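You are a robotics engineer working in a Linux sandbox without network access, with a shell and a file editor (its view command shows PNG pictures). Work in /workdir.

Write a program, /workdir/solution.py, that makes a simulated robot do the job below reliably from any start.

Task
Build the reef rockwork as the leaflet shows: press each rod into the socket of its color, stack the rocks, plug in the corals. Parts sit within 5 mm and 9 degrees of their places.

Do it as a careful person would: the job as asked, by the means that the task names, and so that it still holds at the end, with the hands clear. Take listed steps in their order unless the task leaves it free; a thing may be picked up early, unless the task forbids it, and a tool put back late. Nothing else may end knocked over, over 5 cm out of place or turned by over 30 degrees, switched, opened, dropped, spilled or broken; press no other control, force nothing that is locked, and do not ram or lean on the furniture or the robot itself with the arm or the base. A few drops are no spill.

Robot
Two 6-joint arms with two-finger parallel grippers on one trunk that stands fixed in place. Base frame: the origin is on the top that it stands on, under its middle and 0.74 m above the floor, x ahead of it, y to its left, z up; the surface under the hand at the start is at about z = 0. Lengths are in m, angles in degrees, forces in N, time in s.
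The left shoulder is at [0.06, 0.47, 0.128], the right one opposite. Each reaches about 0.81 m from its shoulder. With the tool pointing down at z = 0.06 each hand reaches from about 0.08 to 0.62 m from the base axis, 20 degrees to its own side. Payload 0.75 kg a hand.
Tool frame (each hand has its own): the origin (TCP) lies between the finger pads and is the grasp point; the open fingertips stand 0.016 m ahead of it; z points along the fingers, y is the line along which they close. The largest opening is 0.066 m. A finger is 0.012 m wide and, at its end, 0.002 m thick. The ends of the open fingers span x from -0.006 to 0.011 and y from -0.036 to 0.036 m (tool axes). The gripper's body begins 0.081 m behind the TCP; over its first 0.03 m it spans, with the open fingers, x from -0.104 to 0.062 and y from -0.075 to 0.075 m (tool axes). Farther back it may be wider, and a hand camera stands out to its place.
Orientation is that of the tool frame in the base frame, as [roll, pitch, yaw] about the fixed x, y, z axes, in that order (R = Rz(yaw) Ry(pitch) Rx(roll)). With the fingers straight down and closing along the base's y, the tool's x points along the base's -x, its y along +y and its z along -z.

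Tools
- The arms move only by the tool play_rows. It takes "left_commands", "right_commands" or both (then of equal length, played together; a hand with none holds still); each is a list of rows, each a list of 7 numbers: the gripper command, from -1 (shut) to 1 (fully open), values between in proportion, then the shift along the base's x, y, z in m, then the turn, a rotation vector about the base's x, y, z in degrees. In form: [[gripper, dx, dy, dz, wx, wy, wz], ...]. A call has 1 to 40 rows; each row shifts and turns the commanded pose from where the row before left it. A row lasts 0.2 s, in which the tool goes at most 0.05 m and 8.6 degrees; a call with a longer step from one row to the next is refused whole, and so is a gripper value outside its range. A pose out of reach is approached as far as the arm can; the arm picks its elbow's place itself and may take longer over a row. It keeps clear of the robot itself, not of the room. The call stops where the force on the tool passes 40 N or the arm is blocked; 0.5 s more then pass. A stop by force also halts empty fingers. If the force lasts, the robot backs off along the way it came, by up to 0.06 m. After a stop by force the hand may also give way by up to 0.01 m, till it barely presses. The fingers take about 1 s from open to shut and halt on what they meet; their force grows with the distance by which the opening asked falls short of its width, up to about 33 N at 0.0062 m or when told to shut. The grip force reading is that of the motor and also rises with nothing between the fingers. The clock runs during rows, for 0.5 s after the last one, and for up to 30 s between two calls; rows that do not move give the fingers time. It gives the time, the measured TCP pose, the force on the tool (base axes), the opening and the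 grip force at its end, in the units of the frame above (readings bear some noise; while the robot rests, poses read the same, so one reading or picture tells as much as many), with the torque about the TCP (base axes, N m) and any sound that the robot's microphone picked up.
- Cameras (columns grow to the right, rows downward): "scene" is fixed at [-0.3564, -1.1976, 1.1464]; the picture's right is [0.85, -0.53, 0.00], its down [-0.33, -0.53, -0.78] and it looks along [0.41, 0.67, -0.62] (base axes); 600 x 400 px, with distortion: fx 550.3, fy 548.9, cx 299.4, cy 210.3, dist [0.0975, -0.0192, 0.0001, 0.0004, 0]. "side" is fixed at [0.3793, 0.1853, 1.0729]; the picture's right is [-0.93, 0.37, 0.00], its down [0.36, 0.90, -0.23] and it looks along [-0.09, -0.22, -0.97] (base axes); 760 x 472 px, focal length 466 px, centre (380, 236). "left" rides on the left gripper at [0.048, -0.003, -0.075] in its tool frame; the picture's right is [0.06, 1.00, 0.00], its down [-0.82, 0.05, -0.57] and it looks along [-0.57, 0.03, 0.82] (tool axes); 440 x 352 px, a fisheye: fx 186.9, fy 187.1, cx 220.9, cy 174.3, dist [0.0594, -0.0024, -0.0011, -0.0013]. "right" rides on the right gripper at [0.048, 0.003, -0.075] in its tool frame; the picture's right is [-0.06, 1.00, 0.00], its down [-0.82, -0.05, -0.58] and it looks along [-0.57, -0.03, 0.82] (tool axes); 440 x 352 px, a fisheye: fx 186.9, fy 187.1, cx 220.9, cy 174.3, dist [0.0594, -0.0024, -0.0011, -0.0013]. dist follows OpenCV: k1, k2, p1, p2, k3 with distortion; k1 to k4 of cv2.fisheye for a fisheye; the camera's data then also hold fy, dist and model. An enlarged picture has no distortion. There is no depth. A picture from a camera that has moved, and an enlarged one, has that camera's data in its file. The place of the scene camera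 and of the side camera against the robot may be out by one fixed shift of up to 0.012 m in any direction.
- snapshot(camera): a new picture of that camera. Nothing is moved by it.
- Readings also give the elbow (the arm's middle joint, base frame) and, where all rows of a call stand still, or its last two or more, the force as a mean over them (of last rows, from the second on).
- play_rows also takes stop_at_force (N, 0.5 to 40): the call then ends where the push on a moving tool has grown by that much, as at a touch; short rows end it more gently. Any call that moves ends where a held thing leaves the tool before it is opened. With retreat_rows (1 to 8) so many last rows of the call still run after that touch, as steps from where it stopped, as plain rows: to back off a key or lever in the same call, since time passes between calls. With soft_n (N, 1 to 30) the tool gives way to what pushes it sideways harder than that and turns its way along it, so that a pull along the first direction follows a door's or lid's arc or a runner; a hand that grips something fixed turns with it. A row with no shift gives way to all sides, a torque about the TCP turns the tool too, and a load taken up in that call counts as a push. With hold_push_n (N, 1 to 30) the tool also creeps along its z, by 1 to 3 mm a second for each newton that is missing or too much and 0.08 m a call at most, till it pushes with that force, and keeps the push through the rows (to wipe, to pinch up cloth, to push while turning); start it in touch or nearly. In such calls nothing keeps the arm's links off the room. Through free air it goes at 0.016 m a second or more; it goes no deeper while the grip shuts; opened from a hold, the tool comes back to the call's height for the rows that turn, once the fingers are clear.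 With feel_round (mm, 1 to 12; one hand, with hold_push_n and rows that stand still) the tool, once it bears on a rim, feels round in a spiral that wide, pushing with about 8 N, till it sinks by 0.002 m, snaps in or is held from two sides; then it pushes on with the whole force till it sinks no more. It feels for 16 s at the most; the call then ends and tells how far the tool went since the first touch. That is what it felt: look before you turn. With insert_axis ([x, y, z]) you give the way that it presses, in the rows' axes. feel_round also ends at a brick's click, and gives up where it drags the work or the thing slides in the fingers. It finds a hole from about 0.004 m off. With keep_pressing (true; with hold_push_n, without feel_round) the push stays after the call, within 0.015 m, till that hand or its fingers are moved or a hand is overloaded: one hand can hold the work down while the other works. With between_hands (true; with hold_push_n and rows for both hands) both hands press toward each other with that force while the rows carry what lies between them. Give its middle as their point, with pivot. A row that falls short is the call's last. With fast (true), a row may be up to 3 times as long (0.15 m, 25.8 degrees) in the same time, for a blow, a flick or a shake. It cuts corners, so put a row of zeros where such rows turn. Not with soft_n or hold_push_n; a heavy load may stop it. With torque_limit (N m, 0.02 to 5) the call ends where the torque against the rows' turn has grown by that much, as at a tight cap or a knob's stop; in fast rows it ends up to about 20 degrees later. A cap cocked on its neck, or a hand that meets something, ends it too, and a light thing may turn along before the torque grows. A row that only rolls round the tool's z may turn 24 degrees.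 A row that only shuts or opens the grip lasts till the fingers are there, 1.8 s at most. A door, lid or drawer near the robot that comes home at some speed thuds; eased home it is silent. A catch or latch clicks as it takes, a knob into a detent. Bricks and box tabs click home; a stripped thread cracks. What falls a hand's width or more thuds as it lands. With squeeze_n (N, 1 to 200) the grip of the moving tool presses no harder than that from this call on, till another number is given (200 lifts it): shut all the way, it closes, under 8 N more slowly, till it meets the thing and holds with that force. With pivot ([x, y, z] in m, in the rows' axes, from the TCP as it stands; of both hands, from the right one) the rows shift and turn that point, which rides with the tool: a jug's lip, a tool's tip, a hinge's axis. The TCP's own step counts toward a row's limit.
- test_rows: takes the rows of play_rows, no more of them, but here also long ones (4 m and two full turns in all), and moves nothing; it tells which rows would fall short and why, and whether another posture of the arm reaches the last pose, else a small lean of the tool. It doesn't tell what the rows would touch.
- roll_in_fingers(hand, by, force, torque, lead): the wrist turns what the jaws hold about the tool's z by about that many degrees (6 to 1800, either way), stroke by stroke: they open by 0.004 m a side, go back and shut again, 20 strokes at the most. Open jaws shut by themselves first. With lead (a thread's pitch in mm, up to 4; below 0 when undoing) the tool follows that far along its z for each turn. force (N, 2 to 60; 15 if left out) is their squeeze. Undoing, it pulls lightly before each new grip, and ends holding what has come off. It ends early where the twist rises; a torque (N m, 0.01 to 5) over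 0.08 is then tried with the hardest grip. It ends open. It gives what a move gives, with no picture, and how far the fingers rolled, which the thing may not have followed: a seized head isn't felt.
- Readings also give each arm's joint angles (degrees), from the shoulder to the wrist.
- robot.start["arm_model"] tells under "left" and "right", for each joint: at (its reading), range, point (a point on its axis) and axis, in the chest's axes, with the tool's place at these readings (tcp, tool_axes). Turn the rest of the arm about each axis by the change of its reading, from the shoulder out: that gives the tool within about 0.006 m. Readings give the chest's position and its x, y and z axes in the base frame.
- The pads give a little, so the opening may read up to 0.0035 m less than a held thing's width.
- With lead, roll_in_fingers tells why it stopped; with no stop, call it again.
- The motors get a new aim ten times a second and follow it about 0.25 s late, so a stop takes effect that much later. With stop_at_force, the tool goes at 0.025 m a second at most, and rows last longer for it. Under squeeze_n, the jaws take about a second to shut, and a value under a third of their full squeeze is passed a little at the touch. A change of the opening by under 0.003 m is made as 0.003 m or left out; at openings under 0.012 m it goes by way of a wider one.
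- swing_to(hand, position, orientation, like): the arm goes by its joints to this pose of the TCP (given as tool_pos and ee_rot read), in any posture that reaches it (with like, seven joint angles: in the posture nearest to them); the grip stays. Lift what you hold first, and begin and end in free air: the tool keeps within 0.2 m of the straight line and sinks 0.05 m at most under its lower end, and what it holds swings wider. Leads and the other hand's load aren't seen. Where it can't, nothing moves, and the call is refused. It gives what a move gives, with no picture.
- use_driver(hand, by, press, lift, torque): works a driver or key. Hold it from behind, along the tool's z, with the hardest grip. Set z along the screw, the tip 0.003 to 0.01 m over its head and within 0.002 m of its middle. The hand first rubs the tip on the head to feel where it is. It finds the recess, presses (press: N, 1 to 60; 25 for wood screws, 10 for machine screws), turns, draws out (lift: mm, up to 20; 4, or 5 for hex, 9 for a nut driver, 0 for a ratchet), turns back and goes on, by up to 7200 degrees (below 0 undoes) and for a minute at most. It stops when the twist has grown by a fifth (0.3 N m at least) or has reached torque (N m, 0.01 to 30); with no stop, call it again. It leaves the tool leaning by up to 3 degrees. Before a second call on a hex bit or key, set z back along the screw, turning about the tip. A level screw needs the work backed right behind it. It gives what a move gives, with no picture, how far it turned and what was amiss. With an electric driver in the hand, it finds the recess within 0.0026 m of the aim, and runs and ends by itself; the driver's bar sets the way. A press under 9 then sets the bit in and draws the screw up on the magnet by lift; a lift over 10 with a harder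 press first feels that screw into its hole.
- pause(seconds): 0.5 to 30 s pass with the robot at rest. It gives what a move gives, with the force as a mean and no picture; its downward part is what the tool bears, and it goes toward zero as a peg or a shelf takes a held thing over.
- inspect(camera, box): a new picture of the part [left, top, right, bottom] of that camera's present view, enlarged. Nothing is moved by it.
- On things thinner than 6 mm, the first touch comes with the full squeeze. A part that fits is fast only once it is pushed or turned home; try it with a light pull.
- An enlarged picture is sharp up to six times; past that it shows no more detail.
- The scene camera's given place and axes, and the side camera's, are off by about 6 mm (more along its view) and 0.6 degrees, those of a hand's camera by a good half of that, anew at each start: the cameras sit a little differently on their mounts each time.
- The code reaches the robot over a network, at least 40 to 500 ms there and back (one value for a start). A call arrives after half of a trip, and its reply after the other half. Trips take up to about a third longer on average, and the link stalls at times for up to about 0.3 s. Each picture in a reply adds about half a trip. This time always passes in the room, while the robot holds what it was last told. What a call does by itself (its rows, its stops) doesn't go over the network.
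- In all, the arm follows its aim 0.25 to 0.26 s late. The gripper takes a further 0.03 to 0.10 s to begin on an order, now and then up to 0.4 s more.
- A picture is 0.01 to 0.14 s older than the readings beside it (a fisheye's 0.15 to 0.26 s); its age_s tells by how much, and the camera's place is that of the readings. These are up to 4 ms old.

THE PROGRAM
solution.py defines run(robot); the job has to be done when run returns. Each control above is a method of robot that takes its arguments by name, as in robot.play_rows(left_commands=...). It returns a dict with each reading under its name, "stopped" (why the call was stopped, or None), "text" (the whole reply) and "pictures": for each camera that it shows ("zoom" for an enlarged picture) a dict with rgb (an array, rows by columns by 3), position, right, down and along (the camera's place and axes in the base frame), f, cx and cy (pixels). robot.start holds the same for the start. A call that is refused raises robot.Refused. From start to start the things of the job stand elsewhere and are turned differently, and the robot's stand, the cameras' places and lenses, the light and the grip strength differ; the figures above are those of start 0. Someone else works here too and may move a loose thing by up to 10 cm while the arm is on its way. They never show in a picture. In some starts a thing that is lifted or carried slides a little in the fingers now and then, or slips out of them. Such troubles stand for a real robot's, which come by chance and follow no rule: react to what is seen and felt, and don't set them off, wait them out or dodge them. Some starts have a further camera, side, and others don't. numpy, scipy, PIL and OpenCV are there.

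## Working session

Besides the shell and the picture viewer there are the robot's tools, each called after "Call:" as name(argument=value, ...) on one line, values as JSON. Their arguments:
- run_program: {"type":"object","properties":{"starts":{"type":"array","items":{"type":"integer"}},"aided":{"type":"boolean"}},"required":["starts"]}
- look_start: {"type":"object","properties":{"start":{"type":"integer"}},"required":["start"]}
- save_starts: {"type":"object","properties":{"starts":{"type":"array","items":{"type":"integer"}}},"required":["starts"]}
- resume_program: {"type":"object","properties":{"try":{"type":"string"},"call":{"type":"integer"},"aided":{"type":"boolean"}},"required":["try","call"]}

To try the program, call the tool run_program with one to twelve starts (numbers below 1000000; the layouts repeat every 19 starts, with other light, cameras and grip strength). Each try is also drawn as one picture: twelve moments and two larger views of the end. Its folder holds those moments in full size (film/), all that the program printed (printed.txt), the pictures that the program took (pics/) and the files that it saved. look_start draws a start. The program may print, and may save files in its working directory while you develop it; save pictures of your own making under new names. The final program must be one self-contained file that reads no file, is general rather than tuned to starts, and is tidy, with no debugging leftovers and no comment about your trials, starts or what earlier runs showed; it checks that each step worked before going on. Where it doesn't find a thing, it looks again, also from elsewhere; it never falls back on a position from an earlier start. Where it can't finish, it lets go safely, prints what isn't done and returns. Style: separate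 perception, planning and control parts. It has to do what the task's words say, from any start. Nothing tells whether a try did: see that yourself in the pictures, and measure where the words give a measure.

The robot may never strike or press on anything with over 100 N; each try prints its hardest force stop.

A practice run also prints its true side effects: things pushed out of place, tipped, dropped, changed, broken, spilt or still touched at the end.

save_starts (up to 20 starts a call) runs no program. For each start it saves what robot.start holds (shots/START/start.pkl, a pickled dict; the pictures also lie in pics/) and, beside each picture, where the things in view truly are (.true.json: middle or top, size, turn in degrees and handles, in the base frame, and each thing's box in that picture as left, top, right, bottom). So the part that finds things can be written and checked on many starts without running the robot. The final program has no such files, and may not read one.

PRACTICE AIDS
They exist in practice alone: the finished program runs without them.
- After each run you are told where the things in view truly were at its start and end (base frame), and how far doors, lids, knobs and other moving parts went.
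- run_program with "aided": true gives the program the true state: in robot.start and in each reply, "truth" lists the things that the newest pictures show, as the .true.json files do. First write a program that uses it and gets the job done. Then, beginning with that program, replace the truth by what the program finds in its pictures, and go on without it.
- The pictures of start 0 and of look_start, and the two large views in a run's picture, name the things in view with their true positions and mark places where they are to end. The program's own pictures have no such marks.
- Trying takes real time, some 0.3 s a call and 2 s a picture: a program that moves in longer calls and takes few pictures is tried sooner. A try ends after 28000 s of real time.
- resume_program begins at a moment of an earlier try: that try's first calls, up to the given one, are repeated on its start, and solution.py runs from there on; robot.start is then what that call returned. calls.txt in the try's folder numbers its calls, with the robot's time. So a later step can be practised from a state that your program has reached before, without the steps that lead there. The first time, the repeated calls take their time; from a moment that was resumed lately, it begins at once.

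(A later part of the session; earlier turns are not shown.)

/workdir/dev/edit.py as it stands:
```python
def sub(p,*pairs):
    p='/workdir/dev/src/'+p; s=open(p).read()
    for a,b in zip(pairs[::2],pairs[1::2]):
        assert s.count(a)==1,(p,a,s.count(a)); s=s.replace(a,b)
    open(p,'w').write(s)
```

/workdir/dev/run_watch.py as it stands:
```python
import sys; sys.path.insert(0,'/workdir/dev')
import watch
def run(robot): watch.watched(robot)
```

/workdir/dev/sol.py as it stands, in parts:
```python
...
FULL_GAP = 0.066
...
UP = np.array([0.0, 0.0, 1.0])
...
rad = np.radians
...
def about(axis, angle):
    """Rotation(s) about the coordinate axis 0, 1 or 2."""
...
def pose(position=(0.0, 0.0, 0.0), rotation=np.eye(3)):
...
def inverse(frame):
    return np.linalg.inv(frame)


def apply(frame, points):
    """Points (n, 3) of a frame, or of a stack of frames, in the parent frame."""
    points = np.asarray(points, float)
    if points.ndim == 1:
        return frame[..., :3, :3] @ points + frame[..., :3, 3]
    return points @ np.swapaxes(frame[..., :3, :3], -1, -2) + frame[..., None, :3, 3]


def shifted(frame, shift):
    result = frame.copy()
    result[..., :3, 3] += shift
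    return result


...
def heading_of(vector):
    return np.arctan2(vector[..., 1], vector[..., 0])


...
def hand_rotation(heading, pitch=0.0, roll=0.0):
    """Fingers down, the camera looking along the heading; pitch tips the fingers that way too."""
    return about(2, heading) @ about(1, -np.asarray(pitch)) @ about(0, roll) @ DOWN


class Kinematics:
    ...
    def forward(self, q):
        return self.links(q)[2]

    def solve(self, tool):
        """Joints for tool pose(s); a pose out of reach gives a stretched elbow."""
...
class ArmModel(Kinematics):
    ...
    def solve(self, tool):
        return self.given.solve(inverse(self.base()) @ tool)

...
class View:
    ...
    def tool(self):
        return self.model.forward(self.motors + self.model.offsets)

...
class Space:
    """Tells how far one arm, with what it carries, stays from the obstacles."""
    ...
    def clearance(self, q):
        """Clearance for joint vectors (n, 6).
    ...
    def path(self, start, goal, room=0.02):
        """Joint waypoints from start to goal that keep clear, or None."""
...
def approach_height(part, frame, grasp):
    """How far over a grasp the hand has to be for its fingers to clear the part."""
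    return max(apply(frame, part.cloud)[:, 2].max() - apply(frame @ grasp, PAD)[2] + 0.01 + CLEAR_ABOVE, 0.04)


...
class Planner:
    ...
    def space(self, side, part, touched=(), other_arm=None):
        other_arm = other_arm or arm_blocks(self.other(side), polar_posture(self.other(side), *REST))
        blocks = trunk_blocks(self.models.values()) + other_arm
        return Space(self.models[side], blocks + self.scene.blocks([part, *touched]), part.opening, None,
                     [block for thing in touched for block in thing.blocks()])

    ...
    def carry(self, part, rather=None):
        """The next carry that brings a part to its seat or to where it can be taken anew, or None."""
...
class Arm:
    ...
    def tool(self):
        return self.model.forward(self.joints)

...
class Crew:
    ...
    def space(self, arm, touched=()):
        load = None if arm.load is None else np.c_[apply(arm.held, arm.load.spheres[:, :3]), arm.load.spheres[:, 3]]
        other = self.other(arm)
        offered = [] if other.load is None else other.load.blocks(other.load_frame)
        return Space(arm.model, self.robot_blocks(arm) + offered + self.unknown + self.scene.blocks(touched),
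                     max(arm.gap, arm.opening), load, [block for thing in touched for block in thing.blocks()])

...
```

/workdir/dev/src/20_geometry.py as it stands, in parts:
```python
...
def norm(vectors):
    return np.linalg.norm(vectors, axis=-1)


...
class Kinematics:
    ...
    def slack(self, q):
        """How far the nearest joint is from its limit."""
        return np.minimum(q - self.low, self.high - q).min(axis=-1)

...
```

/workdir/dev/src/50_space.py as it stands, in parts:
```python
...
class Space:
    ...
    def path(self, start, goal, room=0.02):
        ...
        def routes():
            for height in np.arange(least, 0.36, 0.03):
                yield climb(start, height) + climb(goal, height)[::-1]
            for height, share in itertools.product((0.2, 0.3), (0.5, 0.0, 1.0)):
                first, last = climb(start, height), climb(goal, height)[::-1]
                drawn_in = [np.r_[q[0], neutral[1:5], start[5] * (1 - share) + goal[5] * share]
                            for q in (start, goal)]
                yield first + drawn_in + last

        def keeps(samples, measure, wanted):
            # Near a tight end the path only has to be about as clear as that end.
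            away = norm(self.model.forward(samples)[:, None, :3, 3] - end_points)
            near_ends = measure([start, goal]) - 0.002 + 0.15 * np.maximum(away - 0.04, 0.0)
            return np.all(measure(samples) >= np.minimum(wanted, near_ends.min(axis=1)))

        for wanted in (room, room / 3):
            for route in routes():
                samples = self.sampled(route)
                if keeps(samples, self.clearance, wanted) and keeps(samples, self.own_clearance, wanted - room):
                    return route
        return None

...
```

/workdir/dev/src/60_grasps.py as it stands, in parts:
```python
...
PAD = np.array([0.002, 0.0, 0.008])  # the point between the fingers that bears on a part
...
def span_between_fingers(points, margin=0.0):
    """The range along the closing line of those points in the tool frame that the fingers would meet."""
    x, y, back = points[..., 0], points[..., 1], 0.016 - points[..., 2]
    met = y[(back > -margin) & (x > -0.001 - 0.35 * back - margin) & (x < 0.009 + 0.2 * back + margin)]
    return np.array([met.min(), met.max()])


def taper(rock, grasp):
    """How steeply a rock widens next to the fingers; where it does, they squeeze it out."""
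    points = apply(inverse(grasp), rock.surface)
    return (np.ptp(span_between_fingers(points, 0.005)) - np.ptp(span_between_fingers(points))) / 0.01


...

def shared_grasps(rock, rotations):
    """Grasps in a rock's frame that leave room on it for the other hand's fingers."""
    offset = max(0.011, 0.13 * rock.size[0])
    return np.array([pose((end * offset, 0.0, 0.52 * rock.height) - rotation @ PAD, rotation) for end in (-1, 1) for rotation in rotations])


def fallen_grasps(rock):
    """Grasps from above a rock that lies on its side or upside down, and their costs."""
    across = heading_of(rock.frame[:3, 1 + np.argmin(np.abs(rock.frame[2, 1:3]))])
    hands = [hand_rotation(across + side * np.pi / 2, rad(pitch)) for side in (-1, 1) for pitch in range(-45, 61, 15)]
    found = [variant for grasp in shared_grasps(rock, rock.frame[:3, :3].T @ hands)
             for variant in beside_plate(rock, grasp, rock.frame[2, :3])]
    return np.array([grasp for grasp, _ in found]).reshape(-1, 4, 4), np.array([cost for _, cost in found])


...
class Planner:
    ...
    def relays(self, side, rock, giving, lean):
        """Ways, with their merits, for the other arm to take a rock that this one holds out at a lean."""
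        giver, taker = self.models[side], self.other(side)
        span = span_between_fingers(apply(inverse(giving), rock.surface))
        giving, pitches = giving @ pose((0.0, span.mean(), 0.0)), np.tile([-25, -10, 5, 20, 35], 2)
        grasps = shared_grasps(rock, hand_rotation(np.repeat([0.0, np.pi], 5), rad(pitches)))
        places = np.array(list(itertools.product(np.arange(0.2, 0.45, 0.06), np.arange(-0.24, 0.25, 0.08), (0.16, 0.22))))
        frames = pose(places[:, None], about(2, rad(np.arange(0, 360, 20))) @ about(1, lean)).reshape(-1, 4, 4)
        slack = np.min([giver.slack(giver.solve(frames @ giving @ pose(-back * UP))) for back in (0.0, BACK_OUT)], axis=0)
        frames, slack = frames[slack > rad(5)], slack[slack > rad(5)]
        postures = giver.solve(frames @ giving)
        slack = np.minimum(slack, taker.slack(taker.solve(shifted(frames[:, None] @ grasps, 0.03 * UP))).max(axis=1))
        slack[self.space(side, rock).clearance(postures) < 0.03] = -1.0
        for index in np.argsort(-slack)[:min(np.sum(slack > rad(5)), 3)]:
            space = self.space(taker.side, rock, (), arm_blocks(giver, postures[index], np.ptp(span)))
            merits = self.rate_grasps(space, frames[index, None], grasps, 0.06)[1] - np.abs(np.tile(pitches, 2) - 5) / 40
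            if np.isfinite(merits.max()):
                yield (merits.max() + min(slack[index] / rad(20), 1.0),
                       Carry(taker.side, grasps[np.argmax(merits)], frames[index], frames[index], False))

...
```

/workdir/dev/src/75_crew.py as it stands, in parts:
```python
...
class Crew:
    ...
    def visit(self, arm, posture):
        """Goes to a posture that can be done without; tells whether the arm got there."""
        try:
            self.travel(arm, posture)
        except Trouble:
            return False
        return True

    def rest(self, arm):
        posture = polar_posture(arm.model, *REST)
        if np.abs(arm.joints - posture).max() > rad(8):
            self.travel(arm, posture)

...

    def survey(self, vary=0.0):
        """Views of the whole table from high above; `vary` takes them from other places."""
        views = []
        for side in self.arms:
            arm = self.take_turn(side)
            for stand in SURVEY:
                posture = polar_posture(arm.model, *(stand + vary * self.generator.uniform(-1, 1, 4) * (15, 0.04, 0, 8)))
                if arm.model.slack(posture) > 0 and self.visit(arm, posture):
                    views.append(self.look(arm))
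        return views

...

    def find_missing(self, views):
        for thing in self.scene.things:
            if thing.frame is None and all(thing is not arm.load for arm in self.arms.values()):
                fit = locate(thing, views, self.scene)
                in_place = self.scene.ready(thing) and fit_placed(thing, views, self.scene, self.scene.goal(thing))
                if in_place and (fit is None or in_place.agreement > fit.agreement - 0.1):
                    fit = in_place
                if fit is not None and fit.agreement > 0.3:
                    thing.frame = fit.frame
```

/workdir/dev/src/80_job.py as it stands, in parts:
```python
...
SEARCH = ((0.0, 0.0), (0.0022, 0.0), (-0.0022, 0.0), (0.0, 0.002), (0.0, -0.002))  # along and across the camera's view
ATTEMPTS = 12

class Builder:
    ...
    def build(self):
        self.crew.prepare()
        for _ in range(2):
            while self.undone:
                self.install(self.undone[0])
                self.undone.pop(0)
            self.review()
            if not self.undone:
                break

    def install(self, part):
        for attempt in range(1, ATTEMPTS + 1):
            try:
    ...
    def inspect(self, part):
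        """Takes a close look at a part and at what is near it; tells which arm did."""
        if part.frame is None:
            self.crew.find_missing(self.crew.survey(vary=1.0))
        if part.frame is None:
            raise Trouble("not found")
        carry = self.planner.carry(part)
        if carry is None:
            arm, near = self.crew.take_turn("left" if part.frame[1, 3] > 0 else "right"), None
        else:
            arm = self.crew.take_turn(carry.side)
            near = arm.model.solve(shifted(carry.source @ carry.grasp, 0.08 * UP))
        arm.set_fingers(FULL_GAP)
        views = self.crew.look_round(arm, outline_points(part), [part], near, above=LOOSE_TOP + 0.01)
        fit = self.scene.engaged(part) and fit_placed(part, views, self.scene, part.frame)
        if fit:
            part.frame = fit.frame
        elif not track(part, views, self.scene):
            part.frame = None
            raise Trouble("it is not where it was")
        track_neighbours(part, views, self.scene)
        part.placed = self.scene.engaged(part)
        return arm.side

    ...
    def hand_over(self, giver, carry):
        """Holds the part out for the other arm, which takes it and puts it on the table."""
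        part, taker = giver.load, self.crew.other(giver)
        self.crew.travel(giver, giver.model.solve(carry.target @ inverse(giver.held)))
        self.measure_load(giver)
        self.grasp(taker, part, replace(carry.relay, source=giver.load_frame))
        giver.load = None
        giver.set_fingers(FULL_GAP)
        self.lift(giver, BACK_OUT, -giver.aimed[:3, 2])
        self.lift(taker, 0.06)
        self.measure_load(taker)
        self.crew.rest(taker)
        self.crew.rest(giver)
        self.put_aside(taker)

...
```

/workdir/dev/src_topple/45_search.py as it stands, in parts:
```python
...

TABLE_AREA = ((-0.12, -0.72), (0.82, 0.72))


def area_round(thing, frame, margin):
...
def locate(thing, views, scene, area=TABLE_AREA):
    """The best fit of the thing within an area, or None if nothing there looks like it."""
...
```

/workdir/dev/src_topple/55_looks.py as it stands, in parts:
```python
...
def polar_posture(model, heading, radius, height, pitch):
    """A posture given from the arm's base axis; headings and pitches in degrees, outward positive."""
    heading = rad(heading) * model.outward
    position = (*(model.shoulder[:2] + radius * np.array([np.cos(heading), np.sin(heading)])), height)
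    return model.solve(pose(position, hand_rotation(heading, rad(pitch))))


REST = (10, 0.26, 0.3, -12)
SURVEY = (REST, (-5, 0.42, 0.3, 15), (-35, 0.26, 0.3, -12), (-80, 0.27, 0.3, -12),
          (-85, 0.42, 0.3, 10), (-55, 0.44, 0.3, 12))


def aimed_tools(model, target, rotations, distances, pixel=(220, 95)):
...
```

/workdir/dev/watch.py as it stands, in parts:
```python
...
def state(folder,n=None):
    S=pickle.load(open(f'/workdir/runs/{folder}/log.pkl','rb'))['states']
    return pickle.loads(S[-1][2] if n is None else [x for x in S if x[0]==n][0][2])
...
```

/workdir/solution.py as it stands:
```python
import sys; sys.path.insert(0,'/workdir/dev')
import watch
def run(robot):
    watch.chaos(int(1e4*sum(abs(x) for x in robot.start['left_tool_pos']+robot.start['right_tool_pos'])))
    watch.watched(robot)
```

```bash
cd /workdir/dev; python3 - <<'E'
from edit import sub
sub('60_grasps.py','''def shared_grasps(rock, rotations):
    """Grasps in a rock's frame that leave room on it for the other hand's fingers."""
    offset = max(0.011, 0.13 * rock.size[0])
    return np.array([pose((end * offset, 0.0, 0.52 * rock.height) - rotation @ PAD, rotation) for end in (-1, 1) for rotation in rotations])
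''','''def shared_grasps(rock, rotations, ways):
    """Grasps in a rock's frame that leave room for the other hand's fingers: toward one end, or aslant.

    Each way gives a share of the usual offset toward that end, and a twist in degrees.
    """
    offset = max(0.011, 0.13 * rock.size[0])
    return np.array([pose((end * share * offset, 0.0, 0.52 * rock.height) - rotation @ PAD, rotation)
                     for share, twist in ways for end in (-1, 1) for rotation in about(2, end * rad(twist)) @ rotations])
''',
'''    across = heading_of(rock.frame[:3, 1 + np.argmin(np.abs(rock.frame[2, 1:3]))])
''','''    on_side = abs(rock.frame[2, 1]) > abs(rock.frame[2, 2])
    across, ways = heading_of(rock.frame[:3, 1 + on_side]), [(1.35, 0)] if on_side else [(1.0, 0), (0.0, 28)]
''',
'''shared_grasps(rock, rock.frame[:3, :3].T @ hands)''','''shared_grasps(rock, rock.frame[:3, :3].T @ hands, ways)''',
'''        grasps = shared_grasps(rock, hand_rotation(np.repeat([0.0, np.pi], 5), rad(pitches)))
''','''        grasps = shared_grasps(rock, hand_rotation(np.repeat([0.0, np.pi], 5), rad(pitches)), [(0.65, 0), (1.0, 0), (0.0, 28)])
        costs = np.abs(np.resize(pitches, len(grasps)) - 5) / 40 + [10 * taper(rock, grasp) for grasp in grasps]
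        usable = [np.ptp(span_between_fingers(apply(inverse(grasp), rock.cloud), 0.005)) < FULL_GAP - 0.006 for grasp in grasps]
        grasps, costs = grasps[usable], costs[usable]
''',
'''0.06)[1] - np.abs(np.tile(pitches, 2) - 5) / 40''','''0.06)[1] - costs''')
sub('45_search.py','''TABLE_AREA = ((-0.12, -0.72), (0.82, 0.72))
''','''TABLE_AREA = ((-0.12, -0.72), (0.82, 0.72))
WIDE_AREA = ((-0.15, -0.92), (0.82, 0.92))  # a part that has fallen may roll so far
''')
sub('55_looks.py','''          (-85, 0.42, 0.3, 10), (-55, 0.44, 0.3, 12))
''','''          (-85, 0.42, 0.3, 10), (-55, 0.44, 0.3, 12))
WIDE_SURVEY = ((40, 0.38, 0.3, 5), (60, 0.28, 0.3, -12), *SURVEY)
''')
sub('75_crew.py','''    def survey(self, vary=0.0):''','''    def survey(self, vary=0.0, stands=SURVEY):''','''for stand in SURVEY:''','''for stand in stands:''',
'''    def find_missing(self, views):''','''    def find_missing(self, views, area=TABLE_AREA):''','''fit = locate(thing, views, self.scene)''','''fit = locate(thing, views, self.scene, area)''')
sub('80_job.py','''            self.crew.find_missing(self.crew.survey(vary=1.0))
''','''            self.crew.find_missing(self.crew.survey(1.0, WIDE_SURVEY), WIDE_AREA)
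''','''        self.crew.rest(taker)
        self.crew.rest(giver)
''','''        if not self.crew.visit(giver, polar_posture(giver.model, *REST)):
            self.crew.rest(taker)
            self.crew.rest(giver)
''','ATTEMPTS = 12','ATTEMPTS = 16')
E
python3 build.py; cat /tmp/tp.py
```

```text
import sys; sys.path.insert(0,'/workdir/dev')
from tplan import *
def ang(T):
    R=T[:3,:3]; roll=np.degrees(np.arcsin(R[2,1])); pitch=np.degrees(np.arctan2(-R[2,0],-R[2,2])); return 'p%.0f r%.0f'%(pitch,roll)
def desc(P,p,c):
    if c is None: return 'NONE'
    o='%s %s %s -> %s tilt %.0f %s'%(c.side,np.round((apply(c.grasp,PAD)-UP*p.height/2)*1e3),ang(c.source@c.grasp),ang(c.target@c.grasp),np.degrees(tilt_of(c.target)),np.round(c.target[:3,3],2))
    if c.relay:
        r=c.relay; qa=P.models[c.side].solve(c.target@c.grasp); qb=P.models[r.side].solve(r.source@r.grasp)
        o+=' | qA %s B %s rel %s clear %.0f'%(np.degrees(qa).round().astype(int),ang(r.source@r.grasp),ang(r.grasp),1e3*P.space(r.side,p,(),arm_blocks(P.models[c.side],qa,p.size[1])).clearance(qb)[0])
    return o
if __name__=='__main__':
 for n in map(int,sys.argv[1:]):
  for name in ('white rock','beige','purple','long','pink','grey','teal','orange p','green b'):
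    for roll in (180,90):
        s,sc=layout(n); models=[ArmModel(s,k) for k in ('left','right')]
        P=Planner(sc,models,lambda *a:True)
        for p in sc.parts:
            if p.name.startswith(name): break
            p.frame=sc.goal(p); p.placed=True
        p.frame=shifted(p.turned(about(2,heading_of(p.frame[:3,0]))@about(0,rad(roll)))[0],p.middle*(1,1,0))
        t=time.time(); c=P.carry(p)
        print(n,name,roll,'%.0fs'%(time.time()-t),desc(P,p,c),flush=True)
```

```bash
cd /workdir/dev; (timeout 500 python3 /tmp/tp.py 3 | grep -v "teal\|orange\|green b" | cut -c1-200) 2>&1
```

```text
3 white rock 180 2s right [12. -1.  1.] p60 r-0 -> p-105 r0 tilt 15 [0.26 0.   0.22] | qA [ 43  48  70 100 103  63] B p20 r0 rel p5 r0 clear 4
3 white rock 90 9s right [-16.   0.   0.] p-15 r-0 -> p52 r90 tilt 0 [ 0.2  -0.08  0.16] | qA [ 101   30  106  -86   94 -134] B p-25 r0 rel p-25 r0 clear 18
3 beige 180 3s right [ 0. -1.  1.] p45 r-0 -> p-108 r-14 tilt 30 [0.26 0.   0.22] | qA [ 46  50  70 103 103  76] B p32 r14 rel p5 r0 clear 4
3 beige 90 9s right [15.  0.  0.] p-15 r0 -> p-27 r-90 tilt 0 [0.26 0.   0.16] | qA [ 42  43  81  89  92 146] B p-10 r0 rel p-10 r0 clear 18
3 purple 180 4s right [ 0. -0.  1.] p60 r0 -> p-107 r-7 tilt 15 [0.2  0.   0.22] | qA [ 50  45  77 102 103  67] B p18 r7 rel p5 r0 clear 1
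3 purple 90 8s right [15.  0. -0.] p-30 r0 -> p55 r-90 tilt 0 [0.2  0.   0.16] | qA [ 47  40  87  88  92 143] B p20 r0 rel p20 r0 clear 18
3 long 180 4s left [22. -1.  1.] p45 r-0 -> p-105 r0 tilt 30 [0.32 0.08 0.22] | qA [ -30   37   91 -102  100  -53] B p35 r0 rel p5 r0 clear 24
3 long 90 10s left [29.  0.  0.] p0 r0 -> p2 r-90 tilt 0 [0.2  0.08 0.22] | qA [-100   18  111   90   90  142] B p35 r0 rel p35 r0 clear 24
3 pink 180 7s left [-0. -1.  1.] p30 r0 -> p-109 r19 tilt 45 [0.2  0.08 0.22] | qA [ -44   33  103 -102  103  -65] B p46 r-19 rel p5 r0 clear 5
3 pink 90 9s right [15.  0.  0.] p-15 r0 -> p-14 r-90 tilt 0 [0.26 0.   0.16] | qA [ 42  44  81  89  92 145] B p20 r0 rel p20 r0 clear 17
3 grey 180 3s left [0. 1. 1.] p45 r0 -> p-108 r14 tilt 30 [0.2  0.16 0.22] | qA [ -32   20  124 -102  103  -51] B p47 r-14 rel p20 r0 clear 3
3 grey 90 9s left [-15.   0.  -0.] p15 r0 -> p94 r-90 tilt 0 [0.2  0.   0.22] | qA [-48  32  89 -91  87  30] B p20 r0 rel p20 r0 clear 11
```

```bash
cd /workdir; cp dev/run_watch.py solution.py
```

```text
(no output)
```

Call:
run_program(starts=[1014,1018,1019,1020,1025,1026], aided=true)

```text
start 1014: the program ran to its end; ended at 1160 s after 693 calls; force stops 0; side effects: none; picture: runs/037_start1014/film.png
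truly, at the start (base frame, m): rock base plate middle [0.29, 0.071, 0.009], turned 111.0 degrees; white rock middle [0.252, -0.401, 0.021], turned 180.0 degrees; beige rock middle [0.011, -0.266, 0.021], turned 71.0 degrees; purple rock middle [0.158, -0.213, 0.025], turned -149.0 degrees; pink rock middle [0.535, 0.326, 0.016], turned -125.0 degrees; grey rock middle [0.043, 0.195, 0.018], turned 135.0 degrees; long arch rock middle [0.346, 0.346, 0.015], turned -107.0 degrees; teal staghorn coral middle [0.351, -0.135, 0.028], turned -93.0 degrees; orange polyp coral middle [0.434, 0.137, 0.019], turned -59.0 degrees; green brain coral middle [0.401, -0.299, 0.022], turned -176.0 degrees; orange rod middle [0.22, 0.349, 0.06], turned -81.0 degrees; yellow rod middle [0.228, 0.295, 0.044], turned -81.0 degrees; green rod middle [0.211, 0.403, 0.051], turned -81.0 degrees; frag holder middle [0.33, -0.24, 0.014], turned -90.0 degrees; rod holder middle [0.22, 0.349, 0.014], turned -81.0 degrees; leaflet middle [0.592, 0.033, 0.133], turned -92.0 degrees
truly, at the end (base frame, m): rock base plate middle [0.29, 0.071, 0.009], turned 111.0 degrees; white rock middle [0.325, -0.017, 0.039], turned 110.0 degrees; beige rock middle [0.285, 0.086, 0.039], turned 112.0 degrees; purple rock middle [0.252, 0.168, 0.043], turned 111.0 degrees; pink rock middle [0.324, -0.017, 0.106], turned 115.0 degrees; grey rock middle [0.253, 0.169, 0.086], turned 112.0 degrees; long arch rock middle [0.305, 0.034, 0.075], turned -68.0 degrees; teal staghorn coral middle [0.325, -0.018, 0.135], turned -93.0 degrees; orange polyp coral middle [0.285, 0.086, 0.094], turned -72.0 degrees; green brain coral middle [0.253, 0.17, 0.111], turned 84.0 degrees; orange rod middle [0.324, -0.018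, 0.056], turned -112.0 degrees; yellow rod middle [0.285, 0.085, 0.04], turned -95.0 degrees; green rod middle [0.252, 0.169, 0.047], turned -106.0 degrees; rod holder middle [0.218, 0.349, 0.014], turned -81.0 degrees; frag holder middle [0.33, -0.24, 0.014], turned -90.0 degrees
347 purple rock: its place is out of reach with this grip
434 pink rock: the left arm has no free way
441 pink rock: the left arm has no free way
448 pink rock: the left arm has no free way
455 pink rock: the left arm has no free way
462 pink rock: the left arm has no free way
469 pink rock: the left arm has no free way
486 pink rock: the left arm cannot get a view of the orange rod
489 pink rock: the left arm cannot get a view of the orange rod
693 The rockwork is built.
calls 693 real 1331 cpu 128

start 1018: the program ran to its end; ended at 977 s after 585 calls; force stops 0; side effects: none; picture: runs/037_start1018/film.png
truly, at the start (base frame, m): rock base plate middle [0.241, 0.089, 0.009], turned -82.0 degrees; white rock middle [0.407, -0.002, 0.021], turned 14.0 degrees; beige rock middle [0.067, -0.233, 0.021], turned 47.0 degrees; purple rock middle [0.109, -0.132, 0.025], turned 16.0 degrees; pink rock middle [0.378, 0.109, 0.016], turned -59.0 degrees; grey rock middle [0.465, 0.4, 0.018], turned -29.0 degrees; long arch rock middle [0.334, 0.354, 0.015], turned -92.0 degrees; teal staghorn coral middle [0.448, -0.135, 0.028], turned -1.0 degrees; orange polyp coral middle [0.392, -0.249, 0.019], turned -107.0 degrees; green brain coral middle [0.255, -0.418, 0.022], turned -1.0 degrees; orange rod middle [0.201, 0.364, 0.06], turned -104.0 degrees; yellow rod middle [0.188, 0.311, 0.044], turned -104.0 degrees; green rod middle [0.215, 0.418, 0.051], turned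 -104.0 degrees; rod holder middle [0.201, 0.364, 0.014], turned -104.0 degrees; frag holder middle [0.33, -0.24, 0.014], turned -90.0 degrees; leaflet middle [0.612, 0.093, 0.133], turned -84.0 degrees
truly, at the end (base frame, m): rock base plate middle [0.241, 0.089, 0.009], turned -82.0 degrees; white rock middle [0.228, 0.184, 0.039], turned -82.0 degrees; beige rock middle [0.241, 0.073, 0.039], turned -81.0 degrees; purple rock middle [0.254, -0.014, 0.043], turned -82.0 degrees; pink rock middle [0.229, 0.184, 0.106], turned -81.0 degrees; grey rock middle [0.255, -0.014, 0.086], turned -83.0 degrees; long arch rock middle [0.235, 0.129, 0.075], turned -83.0 degrees; teal staghorn coral middle [0.228, 0.185, 0.135], turned 122.0 degrees; orange polyp coral middle [0.241, 0.074, 0.094], turned -40.0 degrees; green brain coral middle [0.254, -0.015, 0.111], turned 56.0 degrees; orange rod middle [0.229, 0.184, 0.056], turned -142.0 degrees; yellow rod middle [0.243, 0.074, 0.04], turned -121.0 degrees; green rod middle [0.255, -0.015, 0.047], turned -155.0 degrees; rod holder middle [0.201, 0.364, 0.014], turned -104.0 degrees; frag holder middle [0.33, -0.24, 0.014], turned -90.0 degrees
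585 The rockwork is built.
calls 585 real 1212 cpu 111

start 1019: the program ran to its end; ended at 1078 s after 602 calls; force stops 0; side effects: none; picture: runs/037_start1019/film.png
truly, at the start (base frame, m): rock base plate middle [0.245, 0.06, 0.009], turned -90.0 degrees; white rock middle [0.461, -0.216, 0.021], turned -77.0 degrees; beige rock middle [0.193, -0.303, 0.021], turned -1.0 degrees; purple rock middle [0.221, -0.174, 0.025], turned -164.0 degrees; pink rock middle [0.423, 0.517, 0.016], turned 103.0 degrees; grey rock middle [0.369, 0.39, 0.018], turned -84.0 degrees; long arch rock middle [0.393, 0.152, 0.015], turned -106.0 degrees; teal staghorn coral middle [0.404, -0.122, 0.028], turned 17.0 degrees; orange polyp coral middle [0.313, -0.353, 0.019], turned -45.0 degrees; green brain coral middle [0.144, -0.042, 0.022], turned -60.0 degrees; orange rod middle [0.234, 0.363, 0.06], turned -122.0 degrees; yellow rod middle [0.205, 0.317, 0.044], turned -122.0 degrees; green rod middle [0.263, 0.41, 0.051], turned -122.0 degrees; rod holder middle [0.234, 0.363, 0.014], turned -122.0 degrees; leaflet middle [0.579, 0.063, 0.133], turned -89.0 degrees; frag holder middle [0.33, -0.24, 0.014], turned -90.0 degrees
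truly, at the end (base frame, m): rock base plate middle [0.244, 0.057, 0.009], turned -90.0 degrees; white rock middle [0.242, 0.15, 0.039], turned -90.0 degrees; beige rock middle [0.242, 0.041, 0.039], turned -90.0 degrees; purple rock middle [0.244, -0.047, 0.043], turned -88.0 degrees; pink rock middle [0.243, 0.151, 0.106], turned -89.0 degrees; grey rock middle [0.246, -0.049, 0.086], turned -91.0 degrees; long arch rock middle [0.244, 0.096, 0.075], turned -90.0 degrees; teal staghorn coral middle [0.242, 0.151, 0.136], turned 152.0 degrees; orange polyp coral middle [0.244, 0.04, 0.095], turned -34.0 degrees; green brain coral middle [0.245, -0.05, 0.111], turned -81.0 degrees; orange rod middle [0.243, 0.152, 0.056], turned -139.0 degrees; yellow rod middle [0.244, 0.042, 0.04], turned -136.0 degrees; green rod middle [0.245, -0.048, 0.047], turned -178.0 degrees; rod holder middle [0.232, 0.362, 0.014], turned -122.0 degrees; frag holder middle [0.33, -0.24, 0.014], turned -90.0 degrees
289 purple rock: it has moved
298 purple rock: it has moved
602 The rockwork is built.
calls 602 real 1259 cpu 125

start 1020: the program ran to its end; ended at 1000 s after 588 calls; force stops 0; side effects: none; picture: runs/037_start1020/film.png
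truly, at the start (base frame, m): rock base plate middle [0.148, -0.005, 0.009], turned -88.0 degrees; white rock middle [0.228, -0.226, 0.021], turned 94.0 degrees; beige rock middle [0.394, 0.061, 0.021], turned 29.0 degrees; purple rock middle [0.15, -0.328, 0.025], turned 6.0 degrees; pink rock middle [0.098, 0.265, 0.016], turned -120.0 degrees; grey rock middle [0.388, 0.217, 0.018], turned 113.0 degrees; long arch rock middle [0.411, 0.581, 0.015], turned -48.0 degrees; teal staghorn coral middle [0.439, -0.096, 0.028], turned 143.0 degrees; orange polyp coral middle [0.318, -0.051, 0.019], turned 72.0 degrees; green brain coral middle [0.291, -0.004, 0.022], turned 88.0 degrees; orange rod middle [0.258, 0.383, 0.06], turned -113.0 degrees; yellow rod middle [0.236, 0.332, 0.044], turned -113.0 degrees; green rod middle [0.28, 0.433, 0.051], turned -113.0 degrees; rod holder middle [0.258, 0.383, 0.014], turned -113.0 degrees; frag holder middle [0.412, -0.171, 0.014], turned -74.0 degrees; leaflet middle [0.619, 0.107, 0.133], turned -100.0 degrees
truly, at the end (base frame, m): rock base plate middle [0.148, -0.005, 0.009], turned -88.0 degrees; white rock middle [0.143, 0.09, 0.039], turned -87.0 degrees; beige rock middle [0.147, -0.02, 0.039], turned -88.0 degrees; purple rock middle [0.153, -0.11, 0.043], turned -87.0 degrees; pink rock middle [0.145, 0.088, 0.106], turned -89.0 degrees; grey rock middle [0.153, -0.11, 0.086], turned -86.0 degrees; long arch rock middle [0.147, 0.034, 0.075], turned -88.0 degrees; teal staghorn coral middle [0.144, 0.09, 0.135], turned -154.0 degrees; orange polyp coral middle [0.148, -0.022, 0.094], turned 90.0 degrees; green brain coral middle [0.152, -0.111, 0.112], turned 98.0 degrees; orange rod middle [0.144, 0.09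, 0.056], turned -149.0 degrees; yellow rod middle [0.149, -0.02, 0.04], turned -147.0 degrees; green rod middle [0.152, -0.11, 0.047], turned 160.0 degrees; rod holder middle [0.257, 0.383, 0.014], turned -113.0 degrees
588 The rockwork is built.
calls 588 real 1184 cpu 104

start 1025: the program ran to its end; ended at 959 s after 583 calls; force stops 0; side effects: none; picture: runs/037_start1025/film.png
truly, at the start (base frame, m): rock base plate middle [0.166, 0.048, 0.009], turned -93.0 degrees; white rock middle [0.107, -0.173, 0.021], turned 20.0 degrees; beige rock middle [0.391, -0.448, 0.021], turned -41.0 degrees; purple rock middle [-0.003, -0.174, 0.025], turned -171.0 degrees; pink rock middle [0.358, -0.009, 0.016], turned -157.0 degrees; grey rock middle [0.47, 0.386, 0.018], turned 121.0 degrees; long arch rock middle [0.338, 0.194, 0.015], turned -96.0 degrees; teal staghorn coral middle [0.228, -0.474, 0.028], turned 23.0 degrees; orange polyp coral middle [0.204, -0.349, 0.019], turned -87.0 degrees; green brain coral middle [0.345, -0.271, 0.032], turned 145.0 degrees; orange rod middle [0.188, 0.32, 0.06], turned -115.0 degrees; yellow rod middle [0.165, 0.27, 0.044], turned -115.0 degrees; green rod middle [0.212, 0.369, 0.051], turned -115.0 degrees; rod holder middle [0.188, 0.32, 0.014], turned -115.0 degrees; frag holder middle [0.389, -0.214, 0.014], turned -110.0 degrees; leaflet middle [0.612, 0.046, 0.133], turned -95.0 degrees
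truly, at the end (base frame, m): rock base plate middle [0.166, 0.048, 0.009], turned -93.0 degrees; white rock middle [0.169, 0.142, 0.039], turned -92.0 degrees; beige rock middle [0.164, 0.033, 0.039], turned -93.0 degrees; purple rock middle [0.161, -0.057, 0.043], turned -92.0 degrees; pink rock middle [0.171, 0.141, 0.106], turned -93.0 degrees; grey rock middle [0.161, -0.056, 0.086], turned -94.0 degrees; long arch rock middle [0.167, 0.088, 0.075], turned -93.0 degrees; teal staghorn coral middle [0.17, 0.14, 0.135], turned -152.0 degrees; orange polyp coral middle [0.164, 0.033, 0.095], turned -51.0 degrees; green brain coral middle [0.16, -0.057, 0.111], turned -153.0 degrees; orange rod middle [0.171, 0.143, 0.056], turned -151.0 degrees; yellow rod middle [0.166, 0.033, 0.04], turned -124.0 degrees; green rod middle [0.161, -0.057, 0.047], turned -162.0 degrees; rod holder middle [0.185, 0.319, 0.014], turned -116.0 degrees; frag holder middle [0.389, -0.214, 0.014], turned -110.0 degrees
236 beige rock: it has moved
583 The rockwork is built.
calls 583 real 1169 cpu 105

start 1026: the program ran to its end; ended at 1045 s after 671 calls; force stops 0; side effects: none; picture: runs/037_start1026/film.png
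truly, at the start (base frame, m): rock base plate middle [0.242, -0.013, 0.009], turned 70.0 degrees; white rock middle [0.56, -0.303, 0.021], turned 79.0 degrees; beige rock middle [0.15, -0.32, 0.021], turned -23.0 degrees; purple rock middle [0.444, -0.369, 0.025], turned -147.0 degrees; pink rock middle [0.074, 0.281, 0.016], turned 34.0 degrees; grey rock middle [0.416, 0.276, 0.018], turned 1.0 degrees; long arch rock middle [0.427, 0.103, 0.015], turned -96.0 degrees; teal staghorn coral middle [0.428, -0.235, 0.028], turned 28.0 degrees; orange polyp coral middle [0.407, -0.14, 0.019], turned -71.0 degrees; green brain coral middle [0.241, -0.299, 0.013], turned -75.0 degrees; orange rod middle [0.267, 0.337, 0.06], turned -95.0 degrees; yellow rod middle [0.262, 0.282, 0.044], turned -95.0 degrees; green rod middle [0.272, 0.391, 0.051], turned -95.0 degrees; frag holder middle [0.311, -0.286, 0.014], turned -93.0 degrees; leaflet middle [0.582, 0.063, 0.133], turned -88.0 degrees; rod holder middle [0.267, 0.337, 0.014], turned -95.0 degrees
truly, at the end (base frame, m): rock base plate middle [0.242, -0.013, 0.009], turned 70.0 degrees; white rock middle [0.21, -0.102, 0.039], turned 71.0 degrees; beige rock middle [0.249, 0.002, 0.039], turned 70.0 degrees; purple rock middle [0.276, 0.085, 0.043], turned 71.0 degrees; pink rock middle [0.208, -0.102, 0.106], turned 72.0 degrees; grey rock middle [0.275, 0.085, 0.086], turned 70.0 degrees; long arch rock middle [0.228, -0.051, 0.075], turned 70.0 degrees; teal staghorn coral middle [0.209, -0.103, 0.135], turned 59.0 degrees; orange polyp coral middle [0.247, 0.0, 0.094], turned -74.0 degrees; green brain coral middle [0.276, 0.086, 0.111], turned 143.0 degrees; orange rod middle [0.21, -0.103, 0.056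], turned -154.0 degrees; green rod middle [0.277, 0.085, 0.047], turned -143.0 degrees; rod holder middle [0.265, 0.337, 0.014], turned -96.0 degrees; frag holder middle [0.311, -0.286, 0.014], turned -93.0 degrees
671 The rockwork is built.
calls 671 real 1264 cpu 111
```

```bash
cd /workdir; awk '$1>=322 && $1<=349' runs/037_start1014/trace.txt | cut -c1-150; echo; awk '$1>=422 && $1<=505' runs/037_start1014/trace.txt | cut -c1-150 | awk 'NR<22 || NR>52'; echo;  awk '$1>=280 && $1<=310' runs/037_start1019/trace.txt | cut -c1-150
```

```text
 322  552  settle [-1.  -0.   2.2]
 327  559  held a0.86 s0.73 n101 gap 53.0 d [ 0.5 -0.7 -1. ] [0.1 0.4 0.1] err [-1.6  2.1  0.6] tilt 1/0 yaw 0 91
 331  567  plate a0.99 s0.18 n221 err [-2.   1.7  0. ] tilt 0/0 yaw 0 [92, 93]
 331  567  built green rod a0.99 s0.77 n164 d [0.1 0.1 0. ] err [-1.9  1.7  0. ] tilt 0/0 [92, 93]
 334  570  SLID
 334  570  held a0.88 s0.76 n105 gap 51.1 d [ 2.3 -3.3  6.3] [ 7.4 -3.4 -4.2] err [-1.4  2.1  0.3] tilt 9/11 yaw 2 95
 336  573  held a0.84 s0.75 n104 gap 51.1 d [ 0.3 -0.3 -0.4] [ 0.9  1.  -0. ] err [-1.5  1.1 -0.6] tilt 2/2 yaw 1 96
 345  585  down [ 1.8 -2.5 20.4] 0:-2(1.6 -2.1 16.2) 0:1(1.4 -0.4 14.6) 0:-1(1.3 -0.4 11.6) 0:0(1.4 0.8 11.1) 5:4(0.8 -2.9 3.2) 0:3(0.3 1.6 3.3) 2:8(0
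 347  588 PRINT purple rock: its place is out of reach with this grip

 424  710  down [ 0.7  0.6 49.7] 0:-1(-0.4 0.2 47.1) 0:-0(0.3 0.0 43.4) 0:-1(0.1 0.1 39.6) 0:-1(0.6 -0.2 24.3) 0:-1(0.5 -0.9 8.5) 0:0(-0.1 0.3 1.0) 0:
 430  720  built long arch rock a0.78 s0.94 n312 d [ 0.8 -0.1 -0.4] err [-2.7  1.5  0. ] tilt 0/0 yaw 0 [115, 116]
 430  720  check True 0.8 0.0 0.3 TRUE [-0.3 -1.7  0. ] t0 y-180
 430  720 == pink rock real 829
 430  720  carry left pitch -0 roll 8  0s
 434  732  track pink rock a0.97 s1.00 n276 d [ 0.9 -0.3  1.5] err [-1.6  2.8  1.5] tilt 1/0 yaw 0 [117, 118]
 434  732  carry left pitch -0 roll 8  0s
 434  732 PRINT pink rock: the left arm has no free way
 437  739 == pink rock real 843
 437  739  carry left pitch -0 roll 8  0s
 441  743  track pink rock a0.97 s1.00 n276 d [-0.2 -0.2  1.8] err [-1.8  2.7  1.8] tilt 1/0 yaw -0 [119, 120]
 441  743  carry left pitch -0 roll 8  0s
 441  743 PRINT pink rock: the left arm has no free way
 444  750 == pink rock real 852
 444  750  carry left pitch -0 roll 8  0s
 448  757  track pink rock a0.96 s1.00 n276 d [-0.   0.2  1.8] err [-1.8  2.9  1.8] tilt 0/0 yaw -1 [121, 122]
 448  757  carry left pitch -0 roll 8  0s
 448  757 PRINT pink rock: the left arm has no free way
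 451  764 == pink rock real 862
 451  764  carry left pitch -0 roll 8  0s
 455  769  track pink rock a0.97 s1.00 n276 d [0.  0.2 1.9] err [-1.8  3.   1.9] tilt 0/0 yaw -0 [123, 124]

 283  522  built beige rock a0.93 s1.00 n276 d [-0.6  0.7 -0.4] err [-4.   2.  -0.4] tilt 0/0 yaw 1 [82, 83]
 283  522  check True 0.9 -0.4 0.3 TRUE [ 0. -2.  0.] t0 y0
 283  522 == purple rock real 641
 283  522  carry right pitch -0 roll 0  0s
 287  528  track purple rock a0.95 s0.98 n271 d [ 0.3  0.1 -0.2] err [-5.2  2.  -0.2] tilt 0/0 yaw -1 [84, 85]
 287  528  track plate a0.66 s0.20 n210 d [3.1 2.9 0. ] err [-2.4  4.3  0. ] tilt 0/0 yaw 1 [84, 85]
 287  528  track holder a0.79 s0.61 n136 d [ 8.1  1.  -0.9]  [84, 85]
 287  528  carry right pitch -0 roll 0  0s
 288  532 ** moved purple rock [0.221, -0.174, 0.025] -164.0 0 -> [0.154, -0.2, 0.025] -163.0 0
 289  532  close a0.05 s1.00 n138 d [ 0.4 -0.2  0. ] err [62.2 27.8 -0.2] tilt 0/0 yaw -2 86
 289  532 PRINT purple rock: it has moved
 292  538 == purple rock real 657
 292  538  carry right pitch 10 roll 0  0s
 296  544  track purple rock a0.07 s1.00 n276 d [-5.2  7.3 -1.6] err [56.8 35.4 -1.6] tilt 0/0 yaw -15 [87, 88]
 296  544 locate purple rock a0.71 s0.30 n82 err [-5.7  3.9 -4.5] tilt 172/0 yaw 159 4s [87, 88]
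 296  544  track plate a0.57 s0.36 n373 d [ 4.1 -0.8  0. ] err [-1.4  0.6  0. ] tilt 0/0 yaw -2 [87, 88]
 296  544  carry right pitch 143 roll 4 STOP [260.   0.] 4s
 298  559  close a0.51 s1.00 n138 d [-2.5 -3.2 -0.1] err [-7.   2.1 -4.9] tilt 175/0 yaw 170 89
 298  559 PRINT purple rock: it has moved
 301  565 == purple rock real 686
 301  565  carry right pitch -142 roll 4 STOP [ 200. -160.] 3s
 305  576  track purple rock a0.61 s1.00 n276 d [-3.  -3.6  2.5] err [-7.4  1.1 -2.2] tilt 175/0 yaw -173 [90, 91]
 305  576  track plate a0.73 s0.23 n240 d [-0.9 -0.5 -0. ] err [-6.4  0.9  0. ] tilt 0/0 yaw 1 [90, 91]
 305  576  carry right pitch 10 roll 0  0s
 307  583  close a0.90 s1.00 n138 d [ 0.5 -0.6  0.6] err [-5.4  1.2  0.3] tilt 1/0 yaw 0 92
 310  589  settle [ 0.1 -0.2 -1.6]
```

```bash
cd /workdir/dev; awk '$1>=469 && $1<=505' ../runs/037_start1014/trace.txt | cut -c1-150; python3 - <<'E'
from watch import *
b=state('037_start1014',437); sc=b.scene; p=[x for x in sc.parts if x.name=='pink rock'][0]; b.planner.accepts=lambda *a: True
c=b.planner.carry(p); arm=b.crew.arms[c.side]
rise=approach_height(p,c.source,c.grasp); goal=arm.model.solve(shifted(c.source@c.grasp,rise*UP))
sp=b.crew.space(arm)
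print(np.degrees(arm.joints),arm.tool[:3,3]*1e3,np.degrees(goal),arm.model.forward(goal)[:3,3]*1e3,sp.clearance(np.array([arm.joints,goal]))*1e3, sp.path(arm.joints,goal) is None)
print(sc.leaflet.frame, b.crew.unknown and 'unknown')
for bl in sp.blocks:
    s2=Space(arm.model,[bl]); d=s2.clearance(goal)[0]
    if d<0.02: print(bl.__dict__,d)
E
```

```text
 469  794  track pink rock a0.98 s1.00 n276 d [ 0.  -0.1  1.2] err [-1.9  2.7  1.2] tilt 0/0 yaw 0 [127, 128]
 469  794  carry left pitch -0 roll 8  0s
 469  794 PRINT pink rock: the left arm has no free way
 472  801 == pink rock real 894
 472  801  carry left pitch -0 roll 8  0s
 476  806  track pink rock a0.96 s1.00 n276 d [0.1 0.3 1.4] err [-1.8  2.9  1.4] tilt 0/0 yaw -0 [129, 130]
 476  806  carry left pitch -0 roll 8  0s
 478  809  close a0.93 s1.00 n138 d [ 0.3 -0.4  0.8] err [-1.7  2.5  2.3] tilt 1/0 yaw 0 131
 482  816  settle [-1.3  0.8  1. ]
 486  822  held a0.89 s0.75 n103 gap 46.4 d [-0.4  0.2  0.8] [-0.1 -0.5  0.2] err [-2.2  2.7  1.8] tilt 1/0 yaw -0 132
 486  822 PRINT pink rock: the left arm cannot get a view of the orange rod
 489  830 == pink rock real 920
 489  830 PRINT pink rock: the left arm cannot get a view of the orange rod
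 492  838 == pink rock real 929
 496  846  plate a0.86 s0.16 n154 err [-1.8  1.9  0. ] tilt 0/0 yaw -0 [133, 134]
 496  846  built orange rod a1.00 s0.38 n67 d [ 0.  -0.1 -0.3] err [-2.1  1.9 -0.3] tilt 0/0 [133, 134]
 499  849  held a0.90 s0.74 n102 gap 46.4 d [-0.3  0.2  0.6] [-0.1 -0.5  0.2] err [-1.3  1.2  0.3] tilt 1/2 yaw -1 136
 503  857  settle [-0.2  0.9 -0. ]
[-17.1  23.5  78.1  13.2  73.8 -68.8] [486.4 383.6 150.5] [-17.4  48.   54.4   2.5  84.6 -72.8] [535.4 329.7  65.7] [66.4 11.7] True
[[ 0.  -1.   0.   0.6]
 [ 1.   0.   0.   0. ]
 [-0.   0.   1.   0. ]
 [ 0.   0.   0.   1. ]] []
{'frame': array([[ 0. , -0.9,  0.4,  0.5],
       [ 1. ,  0. , -0. ,  0. ],
       [-0. ,  0.4,  0.9,  0.1],
       [ 0. ,  0. ,  0. ,  1. ]]), 'half': (np.float64(0.21), 0.002, np.float64(0.1410117459646536)), 'radius': 0.005} 0.011662727867799868
```

```bash
cd /workdir/dev; python3 - <<'E'
from edit import sub
sub('50_space.py','''                yield first + drawn_in + last

''','''                yield first + drawn_in + last

        def detours():
            # Where something overhangs an end, the way leaves it aslant.
            generator, tools = np.random.default_rng(0), self.model.forward(np.array([start, goal]))
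            for spread in np.linspace(0.03, 0.12, 120):
                shifts = generator.uniform((-spread, -spread, 0.0), (spread, spread, 2 * spread), (2, 3))
                shifts[:, 2] += np.maximum(least - end_points[:, 2], 0.0)
                turns = self.model.solve(shifted(tools, shifts))
                if self.model.slack(turns).min() > 0 and np.abs(turns - (start, goal)).max() < 1.0:
                    yield [start, *turns, goal]

''','''        for wanted in (room, room / 3):
            for route in routes():
''','''        for wanted, kind in ((room, routes), (room / 3, routes), (room / 2, detours)):
            for route in kind():
''')
sub('80_job.py','''        carry = self.planner.carry(part)
        if carry is None:
            arm, near''','''        for _ in range(2):
            expected, side = part.middle, self.look_closely(part)
            if norm(part.middle - expected) < 0.02:
                break
        return side

    def look_closely(self, part):
        carry = self.planner.carry(part)
        if carry is None:
            arm, near''')
E
python3 build.py; python3 - <<'E'
from watch import *
b=state('037_start1014',437); sc=b.scene; p=[x for x in sc.parts if x.name=='pink rock'][0]; b.planner.accepts=lambda *a: True
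c=b.planner.carry(p); arm=b.crew.arms[c.side]
rise=approach_height(p,c.source,c.grasp); goal=arm.model.solve(shifted(c.source@c.grasp,rise*UP))
sp=b.crew.space(arm); t=time.time(); r=sp.path(arm.joints,goal); print(time.time()-t, r and arm.model.forward(np.array(r))[:,:3,3]*1e3)
b=state('037_start1014',489); arm=b.crew.arms['left']; sp=b.crew.space(arm); t=time.time(); r=sp.path(arm.joints,polar_posture(arm.model,*REST)); print(time.time()-t, r and arm.model.forward(np.array(r))[:,:3,3]*1e3)
E
grep -n "def shifted" -A6 src/20_geometry.py; grep -h "TRUE" ../runs/037*/trace.txt | grep check | awk '{print}' | cut -c10-80 | awk '{ if ($2=="False") print }'; grep -h "^.\{10\}END" ../runs/037*/trace.txt | cut -c14-70 | sort | awk '{printf "%s | ", $0; if (NR%3==0) print ""}'
```

```text
0.8777332305908203 [[486.4 383.6 150.5]
 [493.  397.7 184. ]
 [562.2 349.2  90.4]
 [535.4 329.7  65.7]]
0.025060176849365234 [[533.6 330.1 113.8]
 [316.2 515.2 300. ]]
53:def shifted(frame, shift):
54-    result = frame.copy()
55-    result[..., :3, 3] += shift
56-    return result
57-
58-
59-def nudged(frame, step, pivot=None):
 beige rock [ 0.1 -1.2  0. ] t0 y0 |  beige rock [ 0.8 -0.7  0. ] t0 y0 |  beige rock [ 0.8 -2.2  0. ] t0 y0 | 
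 beige rock [ 1. -2.  0.] t0 y0 |  beige rock [ 1.5 -1.4  0. ] t0 y0 |  beige rock [-0.  -1.5  0. ] t0 y0 | 
 green brain coral [ 0.2 -0.5  0.5] t0 |  green brain coral [ 0.7 -0.9  0.5] t0 |  green brain coral [-0.2 -1.6  0.5] t0 | 
 green brain coral [-0.3  1.9  0.5] t0 |  green brain coral [1.1 0.3 1.5] t1 |  green brain coral [2.  1.  0.5] t0 | 
 green rod [-0.1 -0.6  0. ] t0 |  green rod [-0.9  0.6  0. ] t0 |  green rod [0. 1. 0.] t0 | 
 green rod [0.1 0.3 0. ] t0 |  green rod [0.1 0.4 0. ] t0 |  green rod [0.1 0.5 0. ] t0 | 
 grey rock [ 0.1  1.3 -0. ] t0 y2 |  grey rock [ 1.  2. -0.] t0 y0 |  grey rock [-0.2 -0.6 -0. ] t0 y0 | 
 grey rock [-0.9  0.4 -0. ] t0 y0 |  grey rock [-1.1 -0.5 -0. ] t0 y0 |  grey rock [-1.6  2.5 -0. ] t0 y0 | 
 long arch rock [ 0.  -1.1  0. ] t0 y0 |  long arch rock [ 0.1 -0.7  0. ] t0 y-179 |  long arch rock [-0.4 -0.4  0. ] t0 y0 | 
 long arch rock [-0.5  0.2  0. ] t0 y0 |  long arch rock [1.  0.4 0. ] t0 y0 |  long arch rock [1. 0. 0.] t0 y0 | 
 orange polyp coral [ 0.1 -1.2  1. ] t2 |  orange polyp coral [ 0.8 -0.7  0. ] t0 |  orange polyp coral [ 2.  -0.6  0. ] t1 | 
 orange polyp coral [-0.1 -2.1  0. ] t1 |  orange polyp coral [-1.1 -0.3  0. ] t0 |  orange polyp coral [2. 0. 1.] t1 | 
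 orange rod [ 0. -1.  0.] t0 |  orange rod [-0.1  0.   0. ] t0 |  orange rod [-0.1 -0.7  0. ] t0 | 
 orange rod [-0.3  0.2  0. ] t0 |  orange rod [-0.5 -0.7  0. ] t0 |  orange rod [-0.7  1.3  0. ] t0 | 
 pink rock [ 0.7 -0.2  0. ] t0 y4 |  pink rock [ 1. -1.  0.] t0 y0 |  pink rock [-0.3  1.5  0. ] t0 y2 | 
 pink rock [-0.7  1.3  0. ] t0 y0 |  pink rock [1.9 0.1 0. ] t0 y0 |  pink rock [2.  0.2 0. ] t0 y0 | 
 purple rock [ 0.1  0.5 -0. ] t0 y0 |  purple rock [ 0.1  1.3 -0. ] t0 y0 |  purple rock [-0.8  0.7 -0. ] t0 y0 | 
 purple rock [-1.  0. -0.] t0 y2 |  purple rock [-1.2 -1.5 -0. ] t0 y0 |  purple rock [-1.3  1.6 -0. ] t0 y0 | 
 teal staghorn coral [ 1.  -2.   1.5] t2 |  teal staghorn coral [ 2.9 -0.8  0.5] t3 |  teal staghorn coral [-0.1 -0.7  0.5] t2 | 
 teal staghorn coral [-0.6 -0.8  0.5] t0 |  teal staghorn coral [-0.9  0.2  0.5] t0 |  teal staghorn coral [-1.9  0.5  0.5] t0 | 
 white rock [ 0.3 -1.1  0. ] t0 y0 |  white rock [ 0.4 -0.4  0. ] t0 y0 |  white rock [ 1.  -1.9  0. ] t0 y0 | 
 white rock [ 2. -2.  0.] t0 y0 |  white rock [-0.1 -1.7  0. ] t0 y0 |  white rock [-0.9  0.3  0. ] t0 y0 | 
 yellow rod [ 0.1 -0.1  0. ] t0 |  yellow rod [-0.   0.8  0. ] t0 |  yellow rod [-0.1  0.1  0. ] t0 | 
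 yellow rod [-0.1 -0.3  0. ] t0 |  yellow rod [0.  0.5 0. ] t0 |  yellow rod [0. 0. 0.] t0 | 
```

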